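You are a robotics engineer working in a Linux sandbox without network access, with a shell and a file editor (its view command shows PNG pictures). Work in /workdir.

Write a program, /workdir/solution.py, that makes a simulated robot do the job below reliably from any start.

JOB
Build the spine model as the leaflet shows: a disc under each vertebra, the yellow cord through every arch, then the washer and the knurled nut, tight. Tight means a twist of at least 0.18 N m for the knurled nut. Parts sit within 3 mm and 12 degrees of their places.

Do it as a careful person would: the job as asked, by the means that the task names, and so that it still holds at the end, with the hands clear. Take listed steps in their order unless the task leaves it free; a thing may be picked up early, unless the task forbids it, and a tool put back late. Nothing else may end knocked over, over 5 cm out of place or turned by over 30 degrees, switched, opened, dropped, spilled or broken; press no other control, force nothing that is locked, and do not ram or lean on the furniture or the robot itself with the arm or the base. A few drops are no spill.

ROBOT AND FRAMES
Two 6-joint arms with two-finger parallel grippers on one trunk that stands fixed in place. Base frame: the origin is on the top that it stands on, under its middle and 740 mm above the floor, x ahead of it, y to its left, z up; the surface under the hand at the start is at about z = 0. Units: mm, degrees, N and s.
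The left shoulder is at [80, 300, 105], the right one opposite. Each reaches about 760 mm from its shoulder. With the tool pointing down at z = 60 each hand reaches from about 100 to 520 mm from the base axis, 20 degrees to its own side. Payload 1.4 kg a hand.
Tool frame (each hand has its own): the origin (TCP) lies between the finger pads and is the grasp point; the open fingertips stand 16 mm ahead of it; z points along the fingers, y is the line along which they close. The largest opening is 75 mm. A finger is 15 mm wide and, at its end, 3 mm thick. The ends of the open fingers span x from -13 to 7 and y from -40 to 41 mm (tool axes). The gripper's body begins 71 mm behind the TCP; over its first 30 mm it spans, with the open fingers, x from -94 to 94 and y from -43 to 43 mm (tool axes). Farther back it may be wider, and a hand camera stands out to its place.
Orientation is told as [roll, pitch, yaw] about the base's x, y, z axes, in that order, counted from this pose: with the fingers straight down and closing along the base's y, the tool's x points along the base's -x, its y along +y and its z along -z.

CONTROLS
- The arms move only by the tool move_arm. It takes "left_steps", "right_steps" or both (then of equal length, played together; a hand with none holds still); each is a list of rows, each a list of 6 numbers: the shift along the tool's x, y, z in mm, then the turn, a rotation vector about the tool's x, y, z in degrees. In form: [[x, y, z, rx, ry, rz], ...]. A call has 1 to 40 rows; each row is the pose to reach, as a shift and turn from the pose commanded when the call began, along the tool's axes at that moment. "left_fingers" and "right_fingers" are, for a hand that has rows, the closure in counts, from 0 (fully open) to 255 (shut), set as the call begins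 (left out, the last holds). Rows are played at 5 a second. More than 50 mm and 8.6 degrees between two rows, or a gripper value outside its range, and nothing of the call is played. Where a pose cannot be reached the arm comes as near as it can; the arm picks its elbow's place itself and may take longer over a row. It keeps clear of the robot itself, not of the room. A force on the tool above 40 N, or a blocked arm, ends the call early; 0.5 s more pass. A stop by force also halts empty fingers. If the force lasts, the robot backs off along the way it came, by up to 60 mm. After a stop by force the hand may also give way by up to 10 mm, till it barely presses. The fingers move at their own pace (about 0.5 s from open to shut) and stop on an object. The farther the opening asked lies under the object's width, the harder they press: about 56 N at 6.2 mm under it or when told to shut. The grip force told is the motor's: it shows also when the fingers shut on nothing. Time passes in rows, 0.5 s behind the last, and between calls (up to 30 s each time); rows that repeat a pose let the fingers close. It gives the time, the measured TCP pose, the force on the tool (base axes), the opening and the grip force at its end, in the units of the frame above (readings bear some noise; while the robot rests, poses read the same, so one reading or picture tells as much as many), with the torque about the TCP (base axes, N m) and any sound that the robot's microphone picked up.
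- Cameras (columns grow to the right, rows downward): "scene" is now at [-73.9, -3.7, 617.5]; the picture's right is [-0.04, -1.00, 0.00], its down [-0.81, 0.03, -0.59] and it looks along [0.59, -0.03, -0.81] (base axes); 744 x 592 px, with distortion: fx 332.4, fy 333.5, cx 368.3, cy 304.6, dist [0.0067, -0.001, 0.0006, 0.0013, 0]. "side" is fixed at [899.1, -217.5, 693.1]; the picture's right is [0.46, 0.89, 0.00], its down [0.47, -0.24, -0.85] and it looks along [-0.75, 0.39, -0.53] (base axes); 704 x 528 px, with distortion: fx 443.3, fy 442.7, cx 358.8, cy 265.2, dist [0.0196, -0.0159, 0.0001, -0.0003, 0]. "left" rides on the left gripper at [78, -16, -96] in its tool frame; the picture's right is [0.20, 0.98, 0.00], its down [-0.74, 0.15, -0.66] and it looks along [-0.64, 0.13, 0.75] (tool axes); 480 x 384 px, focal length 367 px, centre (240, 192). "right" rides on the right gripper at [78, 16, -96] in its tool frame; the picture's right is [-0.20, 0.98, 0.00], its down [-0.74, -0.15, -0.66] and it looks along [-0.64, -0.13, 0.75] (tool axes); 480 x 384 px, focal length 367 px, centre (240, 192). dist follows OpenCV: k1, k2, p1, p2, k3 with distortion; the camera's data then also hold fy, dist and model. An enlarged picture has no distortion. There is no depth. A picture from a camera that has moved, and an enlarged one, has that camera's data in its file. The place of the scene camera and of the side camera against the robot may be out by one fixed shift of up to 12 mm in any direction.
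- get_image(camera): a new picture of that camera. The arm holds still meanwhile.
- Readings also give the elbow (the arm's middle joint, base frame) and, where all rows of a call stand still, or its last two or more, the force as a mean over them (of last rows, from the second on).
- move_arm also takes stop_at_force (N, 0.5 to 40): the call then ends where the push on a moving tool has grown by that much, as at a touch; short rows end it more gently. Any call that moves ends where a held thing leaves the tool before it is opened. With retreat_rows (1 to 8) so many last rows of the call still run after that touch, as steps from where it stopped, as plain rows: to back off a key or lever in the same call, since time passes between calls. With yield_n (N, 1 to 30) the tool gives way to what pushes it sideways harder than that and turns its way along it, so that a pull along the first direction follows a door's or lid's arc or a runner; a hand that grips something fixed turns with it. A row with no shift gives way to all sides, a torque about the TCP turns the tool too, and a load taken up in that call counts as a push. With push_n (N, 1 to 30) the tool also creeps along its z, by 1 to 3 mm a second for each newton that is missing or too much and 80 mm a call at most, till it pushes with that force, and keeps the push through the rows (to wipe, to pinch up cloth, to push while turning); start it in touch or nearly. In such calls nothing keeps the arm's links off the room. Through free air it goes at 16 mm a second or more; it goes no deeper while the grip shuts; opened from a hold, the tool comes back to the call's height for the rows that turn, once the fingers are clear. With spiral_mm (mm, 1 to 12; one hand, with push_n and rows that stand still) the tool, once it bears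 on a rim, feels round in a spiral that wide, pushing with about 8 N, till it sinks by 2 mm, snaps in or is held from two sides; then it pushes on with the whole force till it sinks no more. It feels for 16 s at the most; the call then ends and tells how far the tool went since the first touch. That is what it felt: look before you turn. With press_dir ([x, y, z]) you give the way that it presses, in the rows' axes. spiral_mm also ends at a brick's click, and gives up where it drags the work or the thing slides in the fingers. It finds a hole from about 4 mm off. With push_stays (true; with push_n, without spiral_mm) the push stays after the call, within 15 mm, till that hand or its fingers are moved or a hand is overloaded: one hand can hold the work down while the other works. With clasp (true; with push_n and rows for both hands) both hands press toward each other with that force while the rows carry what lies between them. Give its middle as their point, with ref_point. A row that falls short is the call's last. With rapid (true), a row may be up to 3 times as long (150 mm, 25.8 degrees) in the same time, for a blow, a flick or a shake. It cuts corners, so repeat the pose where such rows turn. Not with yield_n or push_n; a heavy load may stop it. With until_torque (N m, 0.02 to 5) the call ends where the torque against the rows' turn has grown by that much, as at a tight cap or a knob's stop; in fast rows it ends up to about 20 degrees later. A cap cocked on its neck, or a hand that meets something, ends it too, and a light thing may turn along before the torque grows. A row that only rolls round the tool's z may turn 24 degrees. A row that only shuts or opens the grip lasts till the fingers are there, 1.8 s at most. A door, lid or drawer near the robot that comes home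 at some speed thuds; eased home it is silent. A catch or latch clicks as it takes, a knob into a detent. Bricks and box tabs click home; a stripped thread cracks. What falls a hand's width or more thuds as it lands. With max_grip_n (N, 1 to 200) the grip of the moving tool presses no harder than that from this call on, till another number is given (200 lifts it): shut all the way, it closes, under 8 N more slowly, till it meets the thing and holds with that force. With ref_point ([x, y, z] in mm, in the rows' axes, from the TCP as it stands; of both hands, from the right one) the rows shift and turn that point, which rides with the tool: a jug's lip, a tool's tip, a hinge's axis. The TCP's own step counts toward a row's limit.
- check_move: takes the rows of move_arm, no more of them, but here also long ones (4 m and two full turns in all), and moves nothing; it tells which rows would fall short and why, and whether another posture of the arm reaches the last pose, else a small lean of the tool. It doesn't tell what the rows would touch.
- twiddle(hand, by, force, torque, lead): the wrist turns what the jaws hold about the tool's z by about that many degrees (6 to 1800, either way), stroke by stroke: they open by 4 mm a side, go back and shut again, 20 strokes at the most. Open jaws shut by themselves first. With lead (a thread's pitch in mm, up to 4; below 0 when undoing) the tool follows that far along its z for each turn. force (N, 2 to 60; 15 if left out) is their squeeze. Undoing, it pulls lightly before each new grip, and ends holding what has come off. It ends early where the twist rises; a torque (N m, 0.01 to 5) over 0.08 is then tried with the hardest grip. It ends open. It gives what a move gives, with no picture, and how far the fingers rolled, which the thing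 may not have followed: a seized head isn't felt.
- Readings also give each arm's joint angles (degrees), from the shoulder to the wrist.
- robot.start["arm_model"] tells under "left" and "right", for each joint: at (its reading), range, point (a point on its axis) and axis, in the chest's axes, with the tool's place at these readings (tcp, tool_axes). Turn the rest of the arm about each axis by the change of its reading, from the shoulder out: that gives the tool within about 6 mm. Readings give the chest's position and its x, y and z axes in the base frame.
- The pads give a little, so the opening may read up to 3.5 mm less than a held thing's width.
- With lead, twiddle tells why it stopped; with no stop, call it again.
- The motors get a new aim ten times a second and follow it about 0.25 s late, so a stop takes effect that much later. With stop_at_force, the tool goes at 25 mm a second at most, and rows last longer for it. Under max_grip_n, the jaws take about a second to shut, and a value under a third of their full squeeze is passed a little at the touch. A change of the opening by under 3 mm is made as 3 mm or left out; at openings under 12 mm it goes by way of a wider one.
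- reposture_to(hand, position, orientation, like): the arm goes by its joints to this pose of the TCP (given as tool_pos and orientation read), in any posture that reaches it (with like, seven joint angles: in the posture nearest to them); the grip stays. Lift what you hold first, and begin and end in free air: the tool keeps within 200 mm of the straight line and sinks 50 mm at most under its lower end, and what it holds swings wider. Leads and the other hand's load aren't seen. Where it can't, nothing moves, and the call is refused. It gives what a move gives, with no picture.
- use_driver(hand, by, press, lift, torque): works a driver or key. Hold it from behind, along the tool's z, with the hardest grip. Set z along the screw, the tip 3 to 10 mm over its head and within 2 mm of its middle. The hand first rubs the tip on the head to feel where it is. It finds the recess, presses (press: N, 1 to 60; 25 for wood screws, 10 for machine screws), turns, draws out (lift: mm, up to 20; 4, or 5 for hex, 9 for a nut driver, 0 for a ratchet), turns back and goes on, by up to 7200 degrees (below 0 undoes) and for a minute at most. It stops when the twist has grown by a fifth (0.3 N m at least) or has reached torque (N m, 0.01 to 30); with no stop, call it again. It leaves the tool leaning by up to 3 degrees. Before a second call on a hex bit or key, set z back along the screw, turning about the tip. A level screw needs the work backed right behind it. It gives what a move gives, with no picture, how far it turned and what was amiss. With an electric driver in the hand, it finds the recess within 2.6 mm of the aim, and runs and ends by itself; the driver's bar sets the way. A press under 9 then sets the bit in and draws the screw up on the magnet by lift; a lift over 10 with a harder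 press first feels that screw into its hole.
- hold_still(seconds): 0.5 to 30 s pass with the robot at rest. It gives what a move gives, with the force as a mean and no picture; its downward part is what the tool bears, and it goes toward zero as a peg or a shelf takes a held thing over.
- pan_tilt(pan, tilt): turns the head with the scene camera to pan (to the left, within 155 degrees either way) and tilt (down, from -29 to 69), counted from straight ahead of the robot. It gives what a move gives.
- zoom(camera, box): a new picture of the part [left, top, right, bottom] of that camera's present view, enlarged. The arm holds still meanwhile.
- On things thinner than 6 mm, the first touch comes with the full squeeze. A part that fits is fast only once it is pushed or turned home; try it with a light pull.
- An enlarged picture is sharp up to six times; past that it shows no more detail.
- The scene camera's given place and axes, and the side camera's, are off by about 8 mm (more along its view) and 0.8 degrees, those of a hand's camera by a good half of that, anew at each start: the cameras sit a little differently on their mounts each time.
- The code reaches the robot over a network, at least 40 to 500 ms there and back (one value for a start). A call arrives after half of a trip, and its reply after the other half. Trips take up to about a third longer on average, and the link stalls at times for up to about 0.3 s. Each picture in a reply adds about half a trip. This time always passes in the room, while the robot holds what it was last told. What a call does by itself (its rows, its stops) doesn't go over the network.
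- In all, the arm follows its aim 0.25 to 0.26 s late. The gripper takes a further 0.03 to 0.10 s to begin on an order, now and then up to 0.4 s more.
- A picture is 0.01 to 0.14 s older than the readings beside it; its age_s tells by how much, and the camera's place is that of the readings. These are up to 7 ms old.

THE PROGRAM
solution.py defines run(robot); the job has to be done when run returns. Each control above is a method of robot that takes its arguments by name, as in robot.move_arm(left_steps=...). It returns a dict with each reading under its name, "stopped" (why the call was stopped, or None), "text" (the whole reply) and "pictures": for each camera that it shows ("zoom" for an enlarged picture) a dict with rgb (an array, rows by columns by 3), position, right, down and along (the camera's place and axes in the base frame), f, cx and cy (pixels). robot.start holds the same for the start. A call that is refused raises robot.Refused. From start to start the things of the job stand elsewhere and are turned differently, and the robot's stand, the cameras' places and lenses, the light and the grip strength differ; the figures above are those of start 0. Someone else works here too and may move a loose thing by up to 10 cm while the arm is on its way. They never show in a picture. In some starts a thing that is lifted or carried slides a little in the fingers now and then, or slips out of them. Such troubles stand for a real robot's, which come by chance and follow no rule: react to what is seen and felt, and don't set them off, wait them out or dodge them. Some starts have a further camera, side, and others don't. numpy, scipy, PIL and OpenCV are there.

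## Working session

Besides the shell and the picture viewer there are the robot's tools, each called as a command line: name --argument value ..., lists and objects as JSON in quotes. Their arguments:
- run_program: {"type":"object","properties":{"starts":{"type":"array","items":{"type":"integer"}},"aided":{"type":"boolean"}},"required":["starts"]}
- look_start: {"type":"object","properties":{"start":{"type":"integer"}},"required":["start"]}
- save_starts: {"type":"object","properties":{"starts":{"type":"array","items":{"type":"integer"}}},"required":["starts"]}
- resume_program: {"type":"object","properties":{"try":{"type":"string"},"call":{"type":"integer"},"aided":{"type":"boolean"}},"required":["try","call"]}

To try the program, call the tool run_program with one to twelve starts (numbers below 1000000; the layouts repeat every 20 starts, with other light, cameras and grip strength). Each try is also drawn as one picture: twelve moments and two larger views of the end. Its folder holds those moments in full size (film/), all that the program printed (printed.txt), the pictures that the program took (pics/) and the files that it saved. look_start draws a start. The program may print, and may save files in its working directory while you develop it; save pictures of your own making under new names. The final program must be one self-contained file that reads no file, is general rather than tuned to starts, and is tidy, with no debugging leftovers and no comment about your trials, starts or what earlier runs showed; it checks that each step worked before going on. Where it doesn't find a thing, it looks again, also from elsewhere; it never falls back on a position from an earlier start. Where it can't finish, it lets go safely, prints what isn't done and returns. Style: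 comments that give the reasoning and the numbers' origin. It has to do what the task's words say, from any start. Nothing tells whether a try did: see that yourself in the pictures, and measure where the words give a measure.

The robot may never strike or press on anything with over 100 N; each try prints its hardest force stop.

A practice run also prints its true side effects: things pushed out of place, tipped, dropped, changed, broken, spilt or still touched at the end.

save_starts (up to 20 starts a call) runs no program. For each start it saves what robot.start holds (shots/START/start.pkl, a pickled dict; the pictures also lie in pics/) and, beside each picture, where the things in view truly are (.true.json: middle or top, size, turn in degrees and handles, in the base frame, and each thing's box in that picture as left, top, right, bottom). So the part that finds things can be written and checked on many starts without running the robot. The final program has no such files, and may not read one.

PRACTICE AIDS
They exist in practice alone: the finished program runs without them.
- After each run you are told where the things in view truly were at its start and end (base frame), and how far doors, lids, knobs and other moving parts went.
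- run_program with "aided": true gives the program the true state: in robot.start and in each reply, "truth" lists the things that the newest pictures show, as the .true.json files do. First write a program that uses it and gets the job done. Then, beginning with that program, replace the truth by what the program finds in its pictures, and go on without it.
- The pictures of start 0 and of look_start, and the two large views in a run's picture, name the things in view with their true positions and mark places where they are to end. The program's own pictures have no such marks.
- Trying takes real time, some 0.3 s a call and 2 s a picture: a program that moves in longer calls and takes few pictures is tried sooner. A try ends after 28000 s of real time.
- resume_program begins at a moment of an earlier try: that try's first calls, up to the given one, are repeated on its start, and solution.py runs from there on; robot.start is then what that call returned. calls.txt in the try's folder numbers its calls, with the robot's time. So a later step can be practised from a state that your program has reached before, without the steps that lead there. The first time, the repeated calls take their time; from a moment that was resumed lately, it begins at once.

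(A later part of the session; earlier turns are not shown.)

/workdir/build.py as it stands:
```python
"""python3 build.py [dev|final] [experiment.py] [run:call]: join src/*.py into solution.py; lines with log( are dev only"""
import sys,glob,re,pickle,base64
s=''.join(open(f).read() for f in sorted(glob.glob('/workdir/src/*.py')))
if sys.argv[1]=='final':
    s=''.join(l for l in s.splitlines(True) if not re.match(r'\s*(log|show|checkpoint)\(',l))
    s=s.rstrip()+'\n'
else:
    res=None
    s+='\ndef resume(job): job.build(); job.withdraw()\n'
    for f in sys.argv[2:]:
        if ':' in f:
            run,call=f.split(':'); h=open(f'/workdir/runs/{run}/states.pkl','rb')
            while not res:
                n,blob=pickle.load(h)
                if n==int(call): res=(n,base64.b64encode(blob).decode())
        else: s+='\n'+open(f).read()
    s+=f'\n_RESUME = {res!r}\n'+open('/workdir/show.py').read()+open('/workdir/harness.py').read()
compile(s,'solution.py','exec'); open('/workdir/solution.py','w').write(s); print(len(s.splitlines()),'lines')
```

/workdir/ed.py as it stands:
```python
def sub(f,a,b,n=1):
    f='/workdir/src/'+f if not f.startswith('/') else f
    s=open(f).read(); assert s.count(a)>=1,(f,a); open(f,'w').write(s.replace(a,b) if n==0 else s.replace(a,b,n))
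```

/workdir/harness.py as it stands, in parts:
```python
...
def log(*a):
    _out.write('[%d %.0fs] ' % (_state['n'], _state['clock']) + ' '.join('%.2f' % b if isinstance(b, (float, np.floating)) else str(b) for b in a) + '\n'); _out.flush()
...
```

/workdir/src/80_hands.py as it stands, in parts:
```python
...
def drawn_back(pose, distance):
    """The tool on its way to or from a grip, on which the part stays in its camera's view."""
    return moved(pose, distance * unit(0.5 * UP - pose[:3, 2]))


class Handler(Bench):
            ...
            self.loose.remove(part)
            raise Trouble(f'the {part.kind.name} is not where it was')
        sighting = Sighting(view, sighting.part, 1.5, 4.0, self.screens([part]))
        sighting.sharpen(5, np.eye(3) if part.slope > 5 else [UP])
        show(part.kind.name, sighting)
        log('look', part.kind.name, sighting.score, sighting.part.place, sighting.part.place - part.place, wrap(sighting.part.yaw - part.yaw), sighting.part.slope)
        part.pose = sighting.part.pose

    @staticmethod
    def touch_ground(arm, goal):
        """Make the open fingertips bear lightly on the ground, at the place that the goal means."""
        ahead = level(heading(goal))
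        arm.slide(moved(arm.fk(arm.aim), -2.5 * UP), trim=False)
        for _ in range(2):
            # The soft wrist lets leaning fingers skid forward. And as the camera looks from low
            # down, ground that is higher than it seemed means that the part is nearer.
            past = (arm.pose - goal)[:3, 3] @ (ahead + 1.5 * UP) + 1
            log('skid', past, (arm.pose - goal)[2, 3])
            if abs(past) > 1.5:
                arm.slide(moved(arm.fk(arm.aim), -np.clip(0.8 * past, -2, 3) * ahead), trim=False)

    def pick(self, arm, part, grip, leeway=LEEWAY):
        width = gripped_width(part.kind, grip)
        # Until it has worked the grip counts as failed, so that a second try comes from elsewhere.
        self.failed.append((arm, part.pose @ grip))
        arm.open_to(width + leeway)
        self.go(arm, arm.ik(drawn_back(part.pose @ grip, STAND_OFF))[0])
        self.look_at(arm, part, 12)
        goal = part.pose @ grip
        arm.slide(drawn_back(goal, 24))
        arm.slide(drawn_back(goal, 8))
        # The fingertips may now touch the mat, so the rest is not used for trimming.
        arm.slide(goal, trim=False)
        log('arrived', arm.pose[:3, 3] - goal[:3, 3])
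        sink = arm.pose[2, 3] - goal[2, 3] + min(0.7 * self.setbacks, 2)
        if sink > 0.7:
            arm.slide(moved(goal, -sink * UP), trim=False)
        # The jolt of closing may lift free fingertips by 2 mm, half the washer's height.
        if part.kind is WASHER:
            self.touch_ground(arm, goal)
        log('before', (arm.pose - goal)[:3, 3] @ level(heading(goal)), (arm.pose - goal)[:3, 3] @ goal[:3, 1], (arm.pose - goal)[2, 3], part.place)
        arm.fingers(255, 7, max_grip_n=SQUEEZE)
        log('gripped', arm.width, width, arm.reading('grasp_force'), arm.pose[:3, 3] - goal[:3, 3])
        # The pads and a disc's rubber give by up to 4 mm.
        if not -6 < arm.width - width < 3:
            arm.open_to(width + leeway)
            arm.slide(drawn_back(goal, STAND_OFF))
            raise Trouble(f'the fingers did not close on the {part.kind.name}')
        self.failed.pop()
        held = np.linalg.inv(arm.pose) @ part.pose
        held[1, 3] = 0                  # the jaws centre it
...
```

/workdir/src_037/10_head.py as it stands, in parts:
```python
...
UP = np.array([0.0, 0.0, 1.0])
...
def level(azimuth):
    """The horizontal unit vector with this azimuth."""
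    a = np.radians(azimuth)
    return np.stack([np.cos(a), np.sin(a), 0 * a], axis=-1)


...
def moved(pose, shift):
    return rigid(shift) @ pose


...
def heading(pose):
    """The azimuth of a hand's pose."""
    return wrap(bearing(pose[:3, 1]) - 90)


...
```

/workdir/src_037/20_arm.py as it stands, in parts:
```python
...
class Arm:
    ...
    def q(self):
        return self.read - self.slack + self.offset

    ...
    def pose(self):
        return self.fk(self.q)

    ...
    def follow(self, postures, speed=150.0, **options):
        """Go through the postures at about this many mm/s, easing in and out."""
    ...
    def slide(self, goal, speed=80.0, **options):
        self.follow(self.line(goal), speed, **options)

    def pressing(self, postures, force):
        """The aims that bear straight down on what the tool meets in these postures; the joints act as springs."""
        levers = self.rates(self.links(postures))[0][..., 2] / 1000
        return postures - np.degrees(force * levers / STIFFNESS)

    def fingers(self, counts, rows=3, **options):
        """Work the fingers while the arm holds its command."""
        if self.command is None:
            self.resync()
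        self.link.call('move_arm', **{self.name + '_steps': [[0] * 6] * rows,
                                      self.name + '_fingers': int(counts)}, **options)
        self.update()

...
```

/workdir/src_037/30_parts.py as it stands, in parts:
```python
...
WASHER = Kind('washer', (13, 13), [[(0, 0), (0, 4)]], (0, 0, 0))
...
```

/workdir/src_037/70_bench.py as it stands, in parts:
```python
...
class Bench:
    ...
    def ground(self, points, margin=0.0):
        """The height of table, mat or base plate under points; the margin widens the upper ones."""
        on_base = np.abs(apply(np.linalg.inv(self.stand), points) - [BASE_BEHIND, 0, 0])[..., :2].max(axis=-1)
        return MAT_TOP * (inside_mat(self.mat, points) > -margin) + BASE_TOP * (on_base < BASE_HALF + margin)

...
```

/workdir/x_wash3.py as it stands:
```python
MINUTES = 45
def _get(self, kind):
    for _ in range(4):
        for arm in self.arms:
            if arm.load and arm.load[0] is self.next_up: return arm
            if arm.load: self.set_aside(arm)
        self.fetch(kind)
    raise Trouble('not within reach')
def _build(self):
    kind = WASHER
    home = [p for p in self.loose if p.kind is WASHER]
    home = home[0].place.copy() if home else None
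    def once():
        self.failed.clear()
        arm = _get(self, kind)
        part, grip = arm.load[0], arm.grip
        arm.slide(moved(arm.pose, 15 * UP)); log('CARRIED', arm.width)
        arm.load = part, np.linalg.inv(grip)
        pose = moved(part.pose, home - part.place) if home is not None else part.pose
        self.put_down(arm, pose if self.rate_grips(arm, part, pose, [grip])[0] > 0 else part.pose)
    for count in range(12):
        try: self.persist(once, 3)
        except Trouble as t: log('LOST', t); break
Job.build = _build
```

```bash
cd /workdir; for d in runs/03[2-7]_*; do awk -v d=$d '/ fetch | stage | shift /{last=$4" "$5" "$6} /left the tool/{print d, last, $1, $8,$9,$10,$11} /GAVE|STOP/{print d, $0}' $d/out.txt; done | cut -c1-150; python3 build.py dev x_wash3.py
```

```text
runs/032_start1 disc left 3.35 [159 stopped in row 27
runs/032_start1 [447 791s] GAVE UP the disc does not come over the rod
runs/032_start5 disc left 3.03 [571 stopped in row 26
runs/032_start5 [700 1336s] GAVE UP the rod is not where it was
runs/033_start1 [795 1270s] GAVE UP the disc does not sit right in the fingers
runs/033_start22 washer left 2.26 [523 stopped in row 40
runs/033_start22 [601 864s] GAVE UP the nut is not where it was
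runs/033_start25 washer left 2.31 [495 stopped in row 10
runs/033_start25 [699 1227s] GAVE UP the washer is not where it was
runs/033_start27 green vertebra right [431 stopped in row 7
runs/033_start29 washer left 2.10 [938 stopped in row 22
runs/033_start30 washer left 2.79 [530 stopped in row 16
runs/033_start30 [592 932s] GAVE UP the washer does not sit right in the fingers
runs/033_start34 [868 1542s] GAVE UP the disc does not come to lie within reach
runs/034_start42 [449 770s] STOP nut lined up
runs/034_start43 [407 639s] STOP nut lined up
runs/034_start45 [422 711s] STOP nut lined up
runs/034_start46 [415 654s] STOP nut lined up
runs/034_start48 [410 648s] STOP nut lined up
runs/034_start49 [420 706s] STOP nut lined up
runs/034_start51 [446 884s] STOP nut lined up
runs/034_start52 [437 736s] STOP nut lined up
runs/034_start55 [470 802s] STOP nut lined up
runs/034_start57 [426 762s] STOP nut lined up
runs/034_start58 [192 356s] GAVE UP the purple vertebra is not where it was
runs/034_start59 [450 745s] STOP nut lined up
runs/035_start60 [372 664s] GAVE UP no hand can get at the disc
runs/035_start61 [797 1516s] STOP real time is up
runs/035_start62 [718 1463s] GAVE UP the left arm finds no free way
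runs/035_start64 [603 1349s] GAVE UP the right arm finds no free way
runs/035_start65 washer left 2.30 [390 stopped in row 15
runs/035_start65 [525 988s] GAVE UP the right arm stopped: right hand out of reach, approached as far as the arm can
runs/035_start67 [573 1029s] GAVE UP the left arm finds no free way
runs/035_start69 [562 1133s] GAVE UP the left arm finds no free way
runs/035_start70 orange vertebra left [271 stopped in row 6
runs/035_start70 [761 1449s] GAVE UP the left arm cannot reach along its way
runs/035_start73 [343 501s] GAVE UP no hand can get at the disc
runs/035_start74 [399 590s] GAVE UP no hand can get at the washer
runs/035_start76 [587 1105s] GAVE UP the left arm finds no free way
runs/035_start78 [617 1087s] GAVE UP the left arm finds no free way
runs/036_start86 washer left 2.14 [376 stopped in row 6
runs/036_start88 blue vertebra left [165 stopped in row 6
runs/036_start93 [354 606s] GAVE UP no hand can get at the disc
runs/037_start102 washer left 2.27 [376 stopped in row 11
runs/037_start107 purple vertebra right [106 stopped in row 6
runs/037_start113 orange vertebra left [283 stopped in row 10
runs/037_start114 washer left 1.66 [383 stopped in row 4
runs/037_start114 nut left 1.15 [438 stopped in row 10
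2313 lines
```

run_program --starts '[30,109,110,65,36,3]'

```text
start 30: the program ran to its end; ended at 511 s after 339 calls; force stops 0; side effects: none; picture: runs/043_start30/film.png
truly, at the start (base frame, mm): spine stand middle [330.0, -18.0, 129.0], turned -93.0 degrees; spinal disc middle [291.0, 115.0, 14.0], turned -76.0 degrees; purple vertebra middle [427.0, -234.0, 22.0], turned -83.0 degrees; spinal disc middle [393.0, 222.0, 14.0], turned -131.0 degrees; blue vertebra middle [412.0, 98.0, 22.0], turned -103.0 degrees; spinal disc middle [488.0, 207.0, 14.0], turned -158.0 degrees; green vertebra middle [272.0, -154.0, 22.0], turned -88.0 degrees; spinal disc middle [252.0, -250.0, 14.0], turned -161.0 degrees; orange vertebra middle [259.0, 249.0, 24.0], turned 173.0 degrees; spinal disc middle [328.0, -286.0, 14.0], turned -70.0 degrees; red vertebra middle [383.0, -146.0, 22.0], turned -99.0 degrees; thick washer middle [554.0, 217.0, 2.0], turned 56.0 degrees; knurled nut middle [487.0, -77.0, 18.0], turned -70.0 degrees; muscle stimulator middle [302.0, -382.0, 59.0], turned -3.0 degrees; suction unit middle [562.0, -397.0, 59.0], turned -3.0 degrees; electrotherapy board middle [427.0, -479.0, 5.0], turned -3.0 degrees
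truly, at the end (base frame, mm): spine stand middle [331.0, -18.0, 129.0], turned -93.0 degrees; spinal disc middle [291.0, 115.0, 14.0], turned -76.0 degrees; purple vertebra middle [427.0, -234.0, 22.0], turned -83.0 degrees; spinal disc middle [393.0, 222.0, 14.0], turned -131.0 degrees; blue vertebra middle [412.0, 98.0, 22.0], turned -103.0 degrees; spinal disc middle [488.0, 206.0, 14.0], turned -158.0 degrees; green vertebra middle [272.0, -154.0, 22.0], turned -88.0 degrees; spinal disc middle [252.0, -250.0, 14.0], turned -161.0 degrees; orange vertebra middle [259.0, 250.0, 24.0], turned 173.0 degrees; spinal disc middle [328.0, -286.0, 14.0], turned -70.0 degrees; red vertebra middle [383.0, -146.0, 22.0], turned -99.0 degrees; thick washer middle [353.0, 146.0, 12.0], turned 124.0 degrees; knurled nut middle [487.0, -77.0, 18.0], turned -70.0 degrees; muscle stimulator middle [302.0, -382.0, 59.0], turned -3.0 degrees; green plug middle [199.0, -464.0, 17.0], turned 87.0 degrees; yellow plug middle [197.0, -495.0, 17.0], turned 87.0 degrees
Setback: the washer is not where it was.
Setback: the fingers did not close on the washer.
Done: all parts are on the rod, and the nut took a twist of 0.00 N m.

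start 109: the program ran to its end; ended at 462 s after 309 calls; force stops 0; side effects: none; picture: runs/043_start109/film.png
truly, at the start (base frame, mm): spine stand middle [317.0, -2.0, 129.0], turned -86.0 degrees; spinal disc middle [261.0, 96.0, 14.0], turned 180.0 degrees; purple vertebra middle [441.0, -204.0, 22.0], turned -76.0 degrees; spinal disc middle [345.0, 269.0, 14.0], turned 85.0 degrees; blue vertebra middle [383.0, 123.0, 22.0], turned -96.0 degrees; spinal disc middle [544.0, 287.0, 4.0], turned 119.0 degrees; green vertebra middle [277.0, -145.0, 22.0], turned -81.0 degrees; spinal disc middle [242.0, -243.0, 14.0], turned -86.0 degrees; orange vertebra middle [254.0, 265.0, 22.0], turned 1.0 degrees; spinal disc middle [316.0, -251.0, 14.0], turned -103.0 degrees; red vertebra middle [386.0, -122.0, 22.0], turned -92.0 degrees; thick washer middle [445.0, 82.0, 12.0], turned -86.0 degrees; knurled nut middle [453.0, 21.0, 18.0], turned -61.0 degrees; muscle stimulator middle [337.0, -365.0, 59.0], turned 3.0 degrees; electrotherapy board middle [472.0, -448.0, 5.0], turned 3.0 degrees; blue shorts middle [509.0, 450.0, 33.0], its own corners (two of the hem, then the upper outer ends) [[561.0, 444.0, 1.0], [548.0, 563.0, 1.0], [439.0, 570.0, 5.0], [421.0, 420.0, 3.0]], the middle of its top edge [487.0, 528.0, 1.0], 19% lying open
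truly, at the end (base frame, mm): spine stand middle [317.0, -2.0, 129.0], turned -86.0 degrees; spinal disc middle [261.0, 96.0, 14.0], turned 180.0 degrees; purple vertebra middle [441.0, -204.0, 22.0], turned -76.0 degrees; spinal disc middle [345.0, 269.0, 14.0], turned 85.0 degrees; blue vertebra middle [383.0, 123.0, 22.0], turned -96.0 degrees; spinal disc middle [544.0, 287.0, 4.0], turned 119.0 degrees; green vertebra middle [277.0, -145.0, 22.0], turned -81.0 degrees; spinal disc middle [242.0, -243.0, 14.0], turned -86.0 degrees; orange vertebra middle [254.0, 265.0, 22.0], turned 1.0 degrees; spinal disc middle [316.0, -251.0, 14.0], turned -103.0 degrees; red vertebra middle [386.0, -122.0, 22.0], turned -92.0 degrees; thick washer middle [444.0, 83.0, 12.0], turned -75.0 degrees; knurled nut middle [453.0, 21.0, 18.0], turned -61.0 degrees; red plug middle [248.0, -551.0, 17.0], turned 94.0 degrees; blue plug middle [250.0, -582.0, 17.0], turned 95.0 degrees; muscle stimulator middle [337.0, -365.0, 59.0], turned 3.0 degrees
Setback: the washer is not where it was.
Setback: the fingers did not close on the washer.
Setback: the washer is not where it was.
Setback: the washer is not where it was.
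Done: all parts are on the rod, and the nut took a twist of 0.00 N m.

start 110: the program ran to its end; ended at 393 s after 274 calls; force stops 0; side effects: none; picture: runs/043_start110/film.png
truly, at the start (base frame, mm): spine stand middle [330.0, -18.0, 129.0], turned -93.0 degrees; spinal disc middle [291.0, 115.0, 14.0], turned -76.0 degrees; purple vertebra middle [427.0, -234.0, 22.0], turned -83.0 degrees; spinal disc middle [393.0, 222.0, 14.0], turned -131.0 degrees; blue vertebra middle [412.0, 98.0, 22.0], turned -103.0 degrees; spinal disc middle [488.0, 207.0, 14.0], turned -158.0 degrees; green vertebra middle [272.0, -154.0, 22.0], turned -88.0 degrees; spinal disc middle [252.0, -250.0, 14.0], turned -161.0 degrees; orange vertebra middle [259.0, 249.0, 24.0], turned 173.0 degrees; spinal disc middle [328.0, -286.0, 14.0], turned -70.0 degrees; red vertebra middle [383.0, -146.0, 22.0], turned -99.0 degrees; thick washer middle [554.0, 217.0, 2.0], turned 56.0 degrees; knurled nut middle [487.0, -77.0, 18.0], turned -70.0 degrees; muscle stimulator middle [302.0, -382.0, 59.0], turned -3.0 degrees; suction unit middle [562.0, -397.0, 59.0], turned -3.0 degrees; electrotherapy board middle [427.0, -479.0, 5.0], turned -3.0 degrees
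truly, at the end (base frame, mm): spine stand middle [330.0, -18.0, 129.0], turned -93.0 degrees; spinal disc middle [291.0, 115.0, 14.0], turned -76.0 degrees; purple vertebra middle [427.0, -234.0, 22.0], turned -83.0 degrees; spinal disc middle [393.0, 222.0, 14.0], turned -131.0 degrees; blue vertebra middle [412.0, 98.0, 22.0], turned -103.0 degrees; spinal disc middle [488.0, 207.0, 14.0], turned -158.0 degrees; green vertebra middle [272.0, -154.0, 22.0], turned -88.0 degrees; spinal disc middle [252.0, -250.0, 14.0], turned -161.0 degrees; orange vertebra middle [259.0, 249.0, 24.0], turned 173.0 degrees; spinal disc middle [328.0, -286.0, 14.0], turned -70.0 degrees; red vertebra middle [383.0, -146.0, 22.0], turned -99.0 degrees; thick washer middle [558.0, 214.0, 2.0], turned 69.0 degrees; knurled nut middle [487.0, -77.0, 18.0], turned -70.0 degrees; green plug middle [199.0, -464.0, 17.0], turned 87.0 degrees; yellow plug middle [197.0, -495.0, 17.0], turned 87.0 degrees; muscle stimulator middle [302.0, -382.0, 59.0], turned -3.0 degrees
Done: all parts are on the rod, and the nut took a twist of 0.00 N m.

start 65: the program ran to its end; ended at 191 s after 104 calls; force stops 0; side effects: none; picture: runs/043_start65/film.png
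truly, at the start (base frame, mm): spine stand middle [279.0, 3.0, 129.0], turned -90.0 degrees; spinal disc middle [222.0, 123.0, 14.0], turned -90.0 degrees; purple vertebra middle [398.0, -231.0, 22.0], turned 80.0 degrees; spinal disc middle [327.0, 228.0, 14.0], turned -90.0 degrees; blue vertebra middle [353.0, 124.0, 22.0], turned -100.0 degrees; spinal disc middle [396.0, 254.0, 14.0], turned -44.0 degrees; green vertebra middle [229.0, -136.0, 22.0], turned -85.0 degrees; spinal disc middle [210.0, -238.0, 14.0], turned -106.0 degrees; orange vertebra middle [228.0, 212.0, 22.0], turned -98.0 degrees; spinal disc middle [277.0, -229.0, 14.0], turned -90.0 degrees; red vertebra middle [339.0, -121.0, 22.0], turned -96.0 degrees; thick washer middle [412.0, 78.0, 12.0], turned -90.0 degrees; knurled nut middle [439.0, -109.0, 18.0], turned -96.0 degrees; muscle stimulator middle [289.0, -390.0, 59.0], turned 1.0 degrees; blue shorts middle [491.0, 418.0, 33.0], its own corners (two of the hem, then the upper outer ends) [[542.0, 410.0, 1.0], [534.0, 530.0, 1.0], [425.0, 541.0, 5.0], [402.0, 391.0, 3.0]], the middle of its top edge [472.0, 496.0, 1.0], 19% lying open; suction unit middle [549.0, -386.0, 59.0], turned 1.0 degrees
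truly, at the end (base frame, mm): spine stand middle [279.0, 3.0, 129.0], turned -90.0 degrees; spinal disc middle [222.0, 123.0, 14.0], turned -90.0 degrees; purple vertebra middle [398.0, -231.0, 22.0], turned 80.0 degrees; spinal disc middle [327.0, 228.0, 14.0], turned -90.0 degrees; blue vertebra middle [353.0, 124.0, 22.0], turned -100.0 degrees; spinal disc middle [396.0, 254.0, 14.0], turned -44.0 degrees; green vertebra middle [229.0, -136.0, 22.0], turned -85.0 degrees; spinal disc middle [210.0, -238.0, 14.0], turned -106.0 degrees; orange vertebra middle [228.0, 212.0, 22.0], turned -98.0 degrees; spinal disc middle [277.0, -229.0, 14.0], turned -90.0 degrees; red vertebra middle [339.0, -121.0, 22.0], turned -96.0 degrees; thick washer middle [413.0, 81.0, 12.0], turned -99.0 degrees; knurled nut middle [439.0, -109.0, 18.0], turned -96.0 degrees; muscle stimulator middle [289.0, -390.0, 59.0], turned 1.0 degrees; yellow lead middle [421.0, -507.0, 13.0]; black lead middle [421.0, -537.0, 13.0]
Setback: the washer is not where it was.
Setback: the washer is not where it was.
Done: all parts are on the rod, and the nut took a twist of 0.00 N m.

start 36: the program ran to its end; ended at 758 s after 428 calls; force stops 0; side effects: none; picture: runs/043_start36/film.png
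truly, at the start (base frame, mm): spine stand middle [353.0, -27.0, 129.0], turned -94.0 degrees; spinal disc middle [283.0, 90.0, 14.0], turned 156.0 degrees; purple vertebra middle [448.0, -244.0, 22.0], turned -84.0 degrees; spinal disc middle [416.0, 195.0, 14.0], turned -94.0 degrees; blue vertebra middle [435.0, 88.0, 22.0], turned -104.0 degrees; spinal disc middle [499.0, 198.0, 14.0], turned -160.0 degrees; green vertebra middle [293.0, -163.0, 22.0], turned -89.0 degrees; spinal disc middle [270.0, -283.0, 14.0], turned 177.0 degrees; orange vertebra middle [317.0, 185.0, 22.0], turned -102.0 degrees; spinal disc middle [335.0, -258.0, 14.0], turned -94.0 degrees; red vertebra middle [404.0, -155.0, 22.0], turned -100.0 degrees; thick washer middle [582.0, 203.0, 2.0], turned -99.0 degrees; knurled nut middle [477.0, -68.0, 18.0], turned 76.0 degrees; muscle stimulator middle [318.0, -375.0, 59.0], turned -4.0 degrees; suction unit middle [577.0, -395.0, 59.0], turned -4.0 degrees; electrotherapy board middle [441.0, -475.0, 5.0], turned -4.0 degrees
truly, at the end (base frame, mm): spine stand middle [353.0, -27.0, 129.0], turned -94.0 degrees; spinal disc middle [283.0, 90.0, 14.0], turned 156.0 degrees; purple vertebra middle [448.0, -244.0, 22.0], turned -84.0 degrees; spinal disc middle [416.0, 195.0, 14.0], turned -94.0 degrees; blue vertebra middle [435.0, 88.0, 22.0], turned -104.0 degrees; spinal disc middle [499.0, 198.0, 14.0], turned -160.0 degrees; green vertebra middle [293.0, -162.0, 22.0], turned -89.0 degrees; spinal disc middle [270.0, -283.0, 14.0], turned 177.0 degrees; orange vertebra middle [317.0, 185.0, 22.0], turned -102.0 degrees; spinal disc middle [335.0, -258.0, 14.0], turned -94.0 degrees; red vertebra middle [404.0, -155.0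, 22.0], turned -100.0 degrees; thick washer middle [579.0, 203.0, 2.0], turned 14.0 degrees; knurled nut middle [477.0, -68.0, 18.0], turned 76.0 degrees; yellow plug middle [210.0, -486.0, 17.0], turned 86.0 degrees; black plug middle [208.0, -517.0, 17.0], turned 89.0 degrees; red plug middle [206.0, -548.0, 17.0], turned 86.0 degrees
Setback: the fingers did not close on the washer.
Setback: the fingers did not close on the washer.
Setback: the fingers did not close on the washer.
Setback: the fingers did not close on the washer.
Setback: the fingers did not close on the washer.
Done: all parts are on the rod, and the nut took a twist of 0.00 N m.

start 3: the program ran to its end; ended at 431 s after 285 calls; force stops 0; side effects: none; picture: runs/043_start3/film.png
truly, at the start (base frame, mm): spine stand middle [294.0, 6.0, 129.0], turned -82.0 degrees; spinal disc middle [267.0, 107.0, 14.0], turned 101.0 degrees; purple vertebra middle [431.0, -187.0, 22.0], turned -72.0 degrees; spinal disc middle [311.0, 236.0, 14.0], turned -82.0 degrees; blue vertebra middle [351.0, 136.0, 22.0], turned -92.0 degrees; spinal disc middle [434.0, 169.0, 14.0], turned 12.0 degrees; green vertebra middle [263.0, -139.0, 22.0], turned -77.0 degrees; spinal disc middle [235.0, -239.0, 14.0], turned -82.0 degrees; orange vertebra middle [215.0, 206.0, 22.0], turned -90.0 degrees; spinal disc middle [324.0, -224.0, 14.0], turned -82.0 degrees; red vertebra middle [370.0, -109.0, 22.0], turned -88.0 degrees; thick washer middle [415.0, 99.0, 12.0], turned -82.0 degrees; knurled nut middle [435.0, -40.0, 18.0], turned -82.0 degrees; muscle stimulator middle [330.0, -374.0, 59.0], turned 6.0 degrees; blue shorts middle [455.0, 449.0, 33.0], its own corners (two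 of the hem, then the upper outer ends) [[507.0, 446.0, 1.0], [487.0, 564.0, 1.0], [378.0, 565.0, 5.0], [369.0, 414.0, 3.0]], the middle of its top edge [429.0, 525.0, 1.0], 19% lying open; green lead middle [468.0, -447.0, 13.0]
truly, at the end (base frame, mm): spine stand middle [294.0, 6.0, 129.0], turned -82.0 degrees; spinal disc middle [267.0, 107.0, 14.0], turned 101.0 degrees; purple vertebra middle [431.0, -187.0, 22.0], turned -72.0 degrees; spinal disc middle [311.0, 236.0, 14.0], turned -82.0 degrees; blue vertebra middle [351.0, 136.0, 22.0], turned -92.0 degrees; spinal disc middle [434.0, 169.0, 14.0], turned 12.0 degrees; green vertebra middle [234.0, -131.0, 22.0], turned -74.0 degrees; spinal disc middle [235.0, -239.0, 14.0], turned -82.0 degrees; orange vertebra middle [215.0, 206.0, 22.0], turned -90.0 degrees; spinal disc middle [324.0, -224.0, 14.0], turned -82.0 degrees; red vertebra middle [370.0, -109.0, 22.0], turned -88.0 degrees; thick washer middle [414.0, 102.0, 12.0], turned -65.0 degrees; knurled nut middle [435.0, -40.0, 18.0], turned -82.0 degrees; green plug middle [241.0, -473.0, 17.0], turned 97.0 degrees; yellow plug middle [245.0, -504.0, 17.0], turned 97.0 degrees; black plug middle [248.0, -534.0, 17.0], turned 100.0 degrees
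Done: all parts are on the rod, and the nut took a twist of 0.00 N m.
```

```bash
cd /workdir && for s in 36 30 109; do d=runs/043_start$s; echo == $d $(grep -c gripped $d/out.txt) $(grep -c CARRIED $d/out.txt); grep -E 'fetch|stage|shift|before|gripped|TROUBLE' $d/out.txt | awk '/fetch|stage|shift/{a=$3" "$5" "$(NF-2)} /before/{b=$0} /gripped/{print a, b, "|", $4,$6,$7,$8,$9,$10}' | cut -c1-150; done; grep -c gripped runs/043_*/out.txt
```

```text
== runs/043_start36 21 12
fetch left -50.00 [75 149s] before 0.63 0.43 -1.18 [583.4  208.86  -2.78] | 0.00 43.40 [ 1.96 -0.59 -0.69]
shift left 0. [93 183s] before -0.45 0.64 0.09 [595.55 197.07  -4.44] | 23.00 21.60 [ 1.05 0.23 -0.1
fetch left -50.00 [108 210s] before -0.83 -0.58 -0.91 [384.47 141.95   9.07] | 23.00 21.40 [ 0.06 -1.09 -1.24]
fetch left -70.00 [125 240s] before 1.73 0.97 -0.85 [579.02 209.97  -3.32] | 24.80 21.50 [ 3.32 -0.71 -0.88]
fetch left -70.00 [142 266s] before -0.03 1.03 -0.71 [577.66 209.09  -1.86] | 0.20 0.10 [1.4 1.26 0.5 ]
shift left 0. [162 302s] before -1.10 1.32 0.48 [586.82 199.62  -3.38] | 0.00 29.60 [-0.14 2.66 0.78] 
shift left -0.07 [182 336s] before -0.75 3.97 0.62 [596.07 190.52  -3.99] | 23.00 21.90 [2.51 3.23 0.53] 
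fetch left -50.00 [198 364s] before 0.18 1.35 -1.05 [387.87 138.07   9.26] | 23.00 21.80 [ 2.66 1.44 -1.24]
fetch left -70.00 [215 394s] before 0.81 1.47 -1.23 [578.61 209.39  -2.99] | 0.70 0.10 [ 1.81 0.39 -1.4
shift left 0. [232 426s] before 1.48 0.69 -0.82 [591.63 200.57  -3.05] | 23.00 21.50 [ 1.28 -1.02 -1.19]
fetch left -50.00 [250 456s] before -0.42 -0.44 -0.20 [384.68 138.59   8.5 ] | 23.00 22.00 [-0.47 -0.27 -0.19] 
fetch left -80.00 [266 484s] before 1.02 0.03 -0.72 [385.2  139.24   8.98] | 24.80 21.90 [ 1.09 -1.35 -1.1
fetch left -80.00 [283 512s] before 1.60 0.90 -1.42 [578.46 208.01  -2.22] | 24.80 21.40 [ 3.68 -1.2 -1.69]
fetch left -80.00 [299 538s] before 1.36 0.51 -1.84 [579.54 206.47  -1.59] | 24.80 21.50 [ 0.62 -1.51 -2.69]
fetch left -80.00 [316 564s] before 1.79 1.41 -1.72 [579.39 209.99  -1.91] | 24.80 22.20 [ 3.46 -0.83 -1.96]
fetch left -80.00 [334 593s] before -0.46 3.34 0.54 [581.26 208.88  -2.93] | 0.00 0.10 [-0.81 2.69 -0.4 ]
shift left 0. [351 625s] before -0.51 -0.42 -0.55 [596.24 193.93  -3.7 ] | 23.00 22.10 [ 0.03 -0.19 -0.77]
fetch left -50.00 [367 652s] before 1.11 0.07 -0.53 [389.46 138.86   8.45] | 23.00 21.40 [ 0.92 -0.68 -0.51]
fetch left -80.00 [385 682s] before -1.45 0.82 0.32 [389.24 139.59   8.04] | 23.00 20.70 [-2.09 2.91 0.29] 
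fetch left -80.00 [402 711s] before 0.81 1.43 -1.72 [580.84 203.96  -1.84] | 23.20 21.60 [ 2.09 -0.01 -1.95]
fetch left -80.00 [418 737s] before 2.07 0.99 -1.20 [580.69 207.98  -2.41] | 23.20 21.70 [ 1.89 -1.19 -1.51]
== runs/043_start30 14 12
fetch left -40.00 [111 184s] before 2.14 0.66 -1.65 [557.76 191.79  -1.19] | 24.90 21.20 [ 2.28 -1.25 -1.45]
fetch left -40.00 [129 208s] before 0.92 0.01 -2.44 [557.5  192.84  -0.13] | 23.00 25.90 [ 0.72 -1.67 -2.51]
fetch left -30.00 [148 234s] before 1.08 -0.08 -2.08 [558.54 190.07  -0.59] | 23.10 21.00 [ 0.76 -1.39 -2.02]
fetch left -40.00 [165 258s] before -0.12 0.92 -0.78 [562.15 189.9   -1.62] | 10.20 0.00 [-0.18 1.54 0.25] 
shift left 0. [183 286s] before 0.73 0.99 -0.49 [578.37 173.26  -2.24] | 23.20 21.00 [ 1.18 -0.48 -0.47]
fetch left -50.00 [199 310s] before 1.40 1.38 -1.26 [357.76 127.65   9.7 ] | 23.00 26.40 [ 2.56 -0.07 -1.33]
fetch left -50.00 [215 332s] before 0.11 -0.79 -1.16 [356.95 129.52   9.6 ] | 23.00 26.90 [-0.32 -1.9 -1.16] 
fetch left -50.00 [232 356s] before 0.56 0.04 -1.14 [357.86 128.74   9.81] | 23.00 20.80 [ 1.66 -0.44 -1.2
fetch left -50.00 [248 378s] before 0.20 -0.05 -0.94 [357.7  128.78   9.57] | 23.00 20.60 [ 1.16 -0.48 -1.03]
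fetch left -50.00 [264 401s] before 1.01 -1.99 -1.41 [356.81 129.83   9.78] | 23.00 20.70 [-0.32 -2.95 -1.3 ]
fetch left -50.00 [280 423s] before -0.24 0.12 -1.42 [355.67 130.24   9.95] | 23.00 25.70 [ 0.06 -0.61 -1.45]
fetch left -50.00 [296 446s] before -0.35 0.99 -1.35 [355.61 130.62  10.11] | 22.90 26.40 [ 1.04 0.37 -1.61]
fetch left -60.00 [312 469s] before 0.13 0.04 -1.61 [354.27 131.01  10.46] | 23.10 26.40 [ 0.14 -0.69 -1.85]
fetch left -60.00 [328 491s] before -0.12 0.21 -1.47 [355.36 129.57  10.32] | 23.10 26.50 [-0.38 -0.93 -1.72] 
== runs/043_start109 11 10
fetch left -40.00 [86 146s] before 2.08 -0.06 1.54 [447.07 105.17   8.66] | 0.00 41.50 [ 3.91 -2.85 3.46]
fetch left -30.00 [106 175s] before 0.19 -0.68 0.91 [440.07 111.11   9.52] | 24.70 20.80 [-0.26 -1.21 0.85] 
fetch left -50.00 [125 202s] before -0.07 2.82 2.31 [446.64 107.7    8.45] | 23.10 21.40 [2.01 1.94 2.29] 
fetch left -40.00 [144 228s] before 1.89 0.88 1.13 [445.37 107.98   9.58] | 23.10 26.50 [0.58 0.08 1.18] 
fetch left -40.00 [163 254s] before -0.24 1.68 0.96 [441.8  110.82   9.78] | 23.00 26.40 [0.23 1.76 1. ]
fetch left -40.00 [182 279s] before -1.08 -0.15 1.49 [449.11 108.18   9.05] | 23.00 21.10 [-1.45 1.34 1.45] 
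fetch left -20.00 [200 305s] before -1.45 -0.66 1.20 [447.97 107.52   9.95] | 25.00 21.10 [-1.88 -0.27 1. ]
fetch left -50.00 [219 332s] before 2.37 1.75 2.19 [448.56 106.9    9.01] | 23.10 26.30 [1.71 0.31 1.46] 
fetch left -40.00 [238 358s] before 0.44 -0.70 1.66 [443.25 111.36   9.35] | 23.30 21.10 [-0.42 -0.17 1.28] 
fetch left -40.00 [257 383s] before -1.20 2.46 1.52 [444.09 110.99   9.23] | 23.00 21.50 [-0.24 3.04 1.21] 
fetch left -50.00 [276 410s] before -1.31 0.49 1.96 [448.97 107.95   8.93] | 23.00 26.30 [0.03 2.81 1.86] 
runs/043_start109/out.txt:11
runs/043_start110/out.txt:12
runs/043_start3/out.txt:12
runs/043_start30/out.txt:14
runs/043_start36/out.txt:21
runs/043_start65/out.txt:1
```

```bash
cd /workdir && cat > /tmp/e.py <<'E'
from ed import sub
s=open('src/80_hands.py').read()
a=s.index("    @staticmethod\n    def touch_ground"); b=s.index("    def pick(")
s=s[:a]+'''    @staticmethod
    def approach(arm, goal, deeper=0.0):
        """Bring the open fingers round a lying part."""
        arm.slide(drawn_back(goal, 24))
        arm.slide(drawn_back(goal, 8))
        # The fingertips may now touch the mat, so the rest is not used for trimming.
        arm.slide(goal, trim=False)
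        log('arrived', arm.pose[:3, 3] - goal[:3, 3])
        sink = arm.pose[2, 3] - goal[2, 3] + deeper
        if sink > 0.7:
            arm.slide(moved(goal, -sink * UP), trim=False)

    def touch_down(self, arm, goal):
        """Approach so that the fingertips bear lightly on the ground."""
        ahead = level(heading(goal))
        for _ in range(2):
            self.approach(arm, goal, -2)
            arm.bear_down(2.5)
            # The camera looks from low down, so a part on higher ground than it seemed is also nearer.
            miss = (arm.pose - goal)[:3, 3]
            log('skid', miss @ ahead, miss[2])
            if abs(miss @ (ahead + 1.5 * UP) + 0.5) < 2.5:
                break
            goal = moved(goal, miss[2] * (UP - 1.5 * ahead))

'''+s[b:]
a=s.index("        arm.slide(drawn_back(goal, 24))",s.index("    def pick(")); b=s.index("        log('before'")
s=s[:a]+'''        # The jolt of closing may lift free fingertips by 2 mm, half the washer's height.
        if part.kind is WASHER:
            self.touch_down(arm, goal)
        else:
            self.approach(arm, goal, min(0.7 * self.setbacks, 2))
'''+s[b:]
open('src/80_hands.py','w').write(s)
sub('20_arm.py','''    def fingers(self, counts''','''    def bear_down(self, force):
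        self.follow(self.pressing(self.q[None], force), 25, trim=False)

    def fingers(self, counts''')
E
python3 - < /tmp/e.py; sed -i 's/self.persist(once, 3)/self.persist(once, 5)/' x_wash3.py; python3 build.py dev x_wash3.py
```

```text
2322 lines
```

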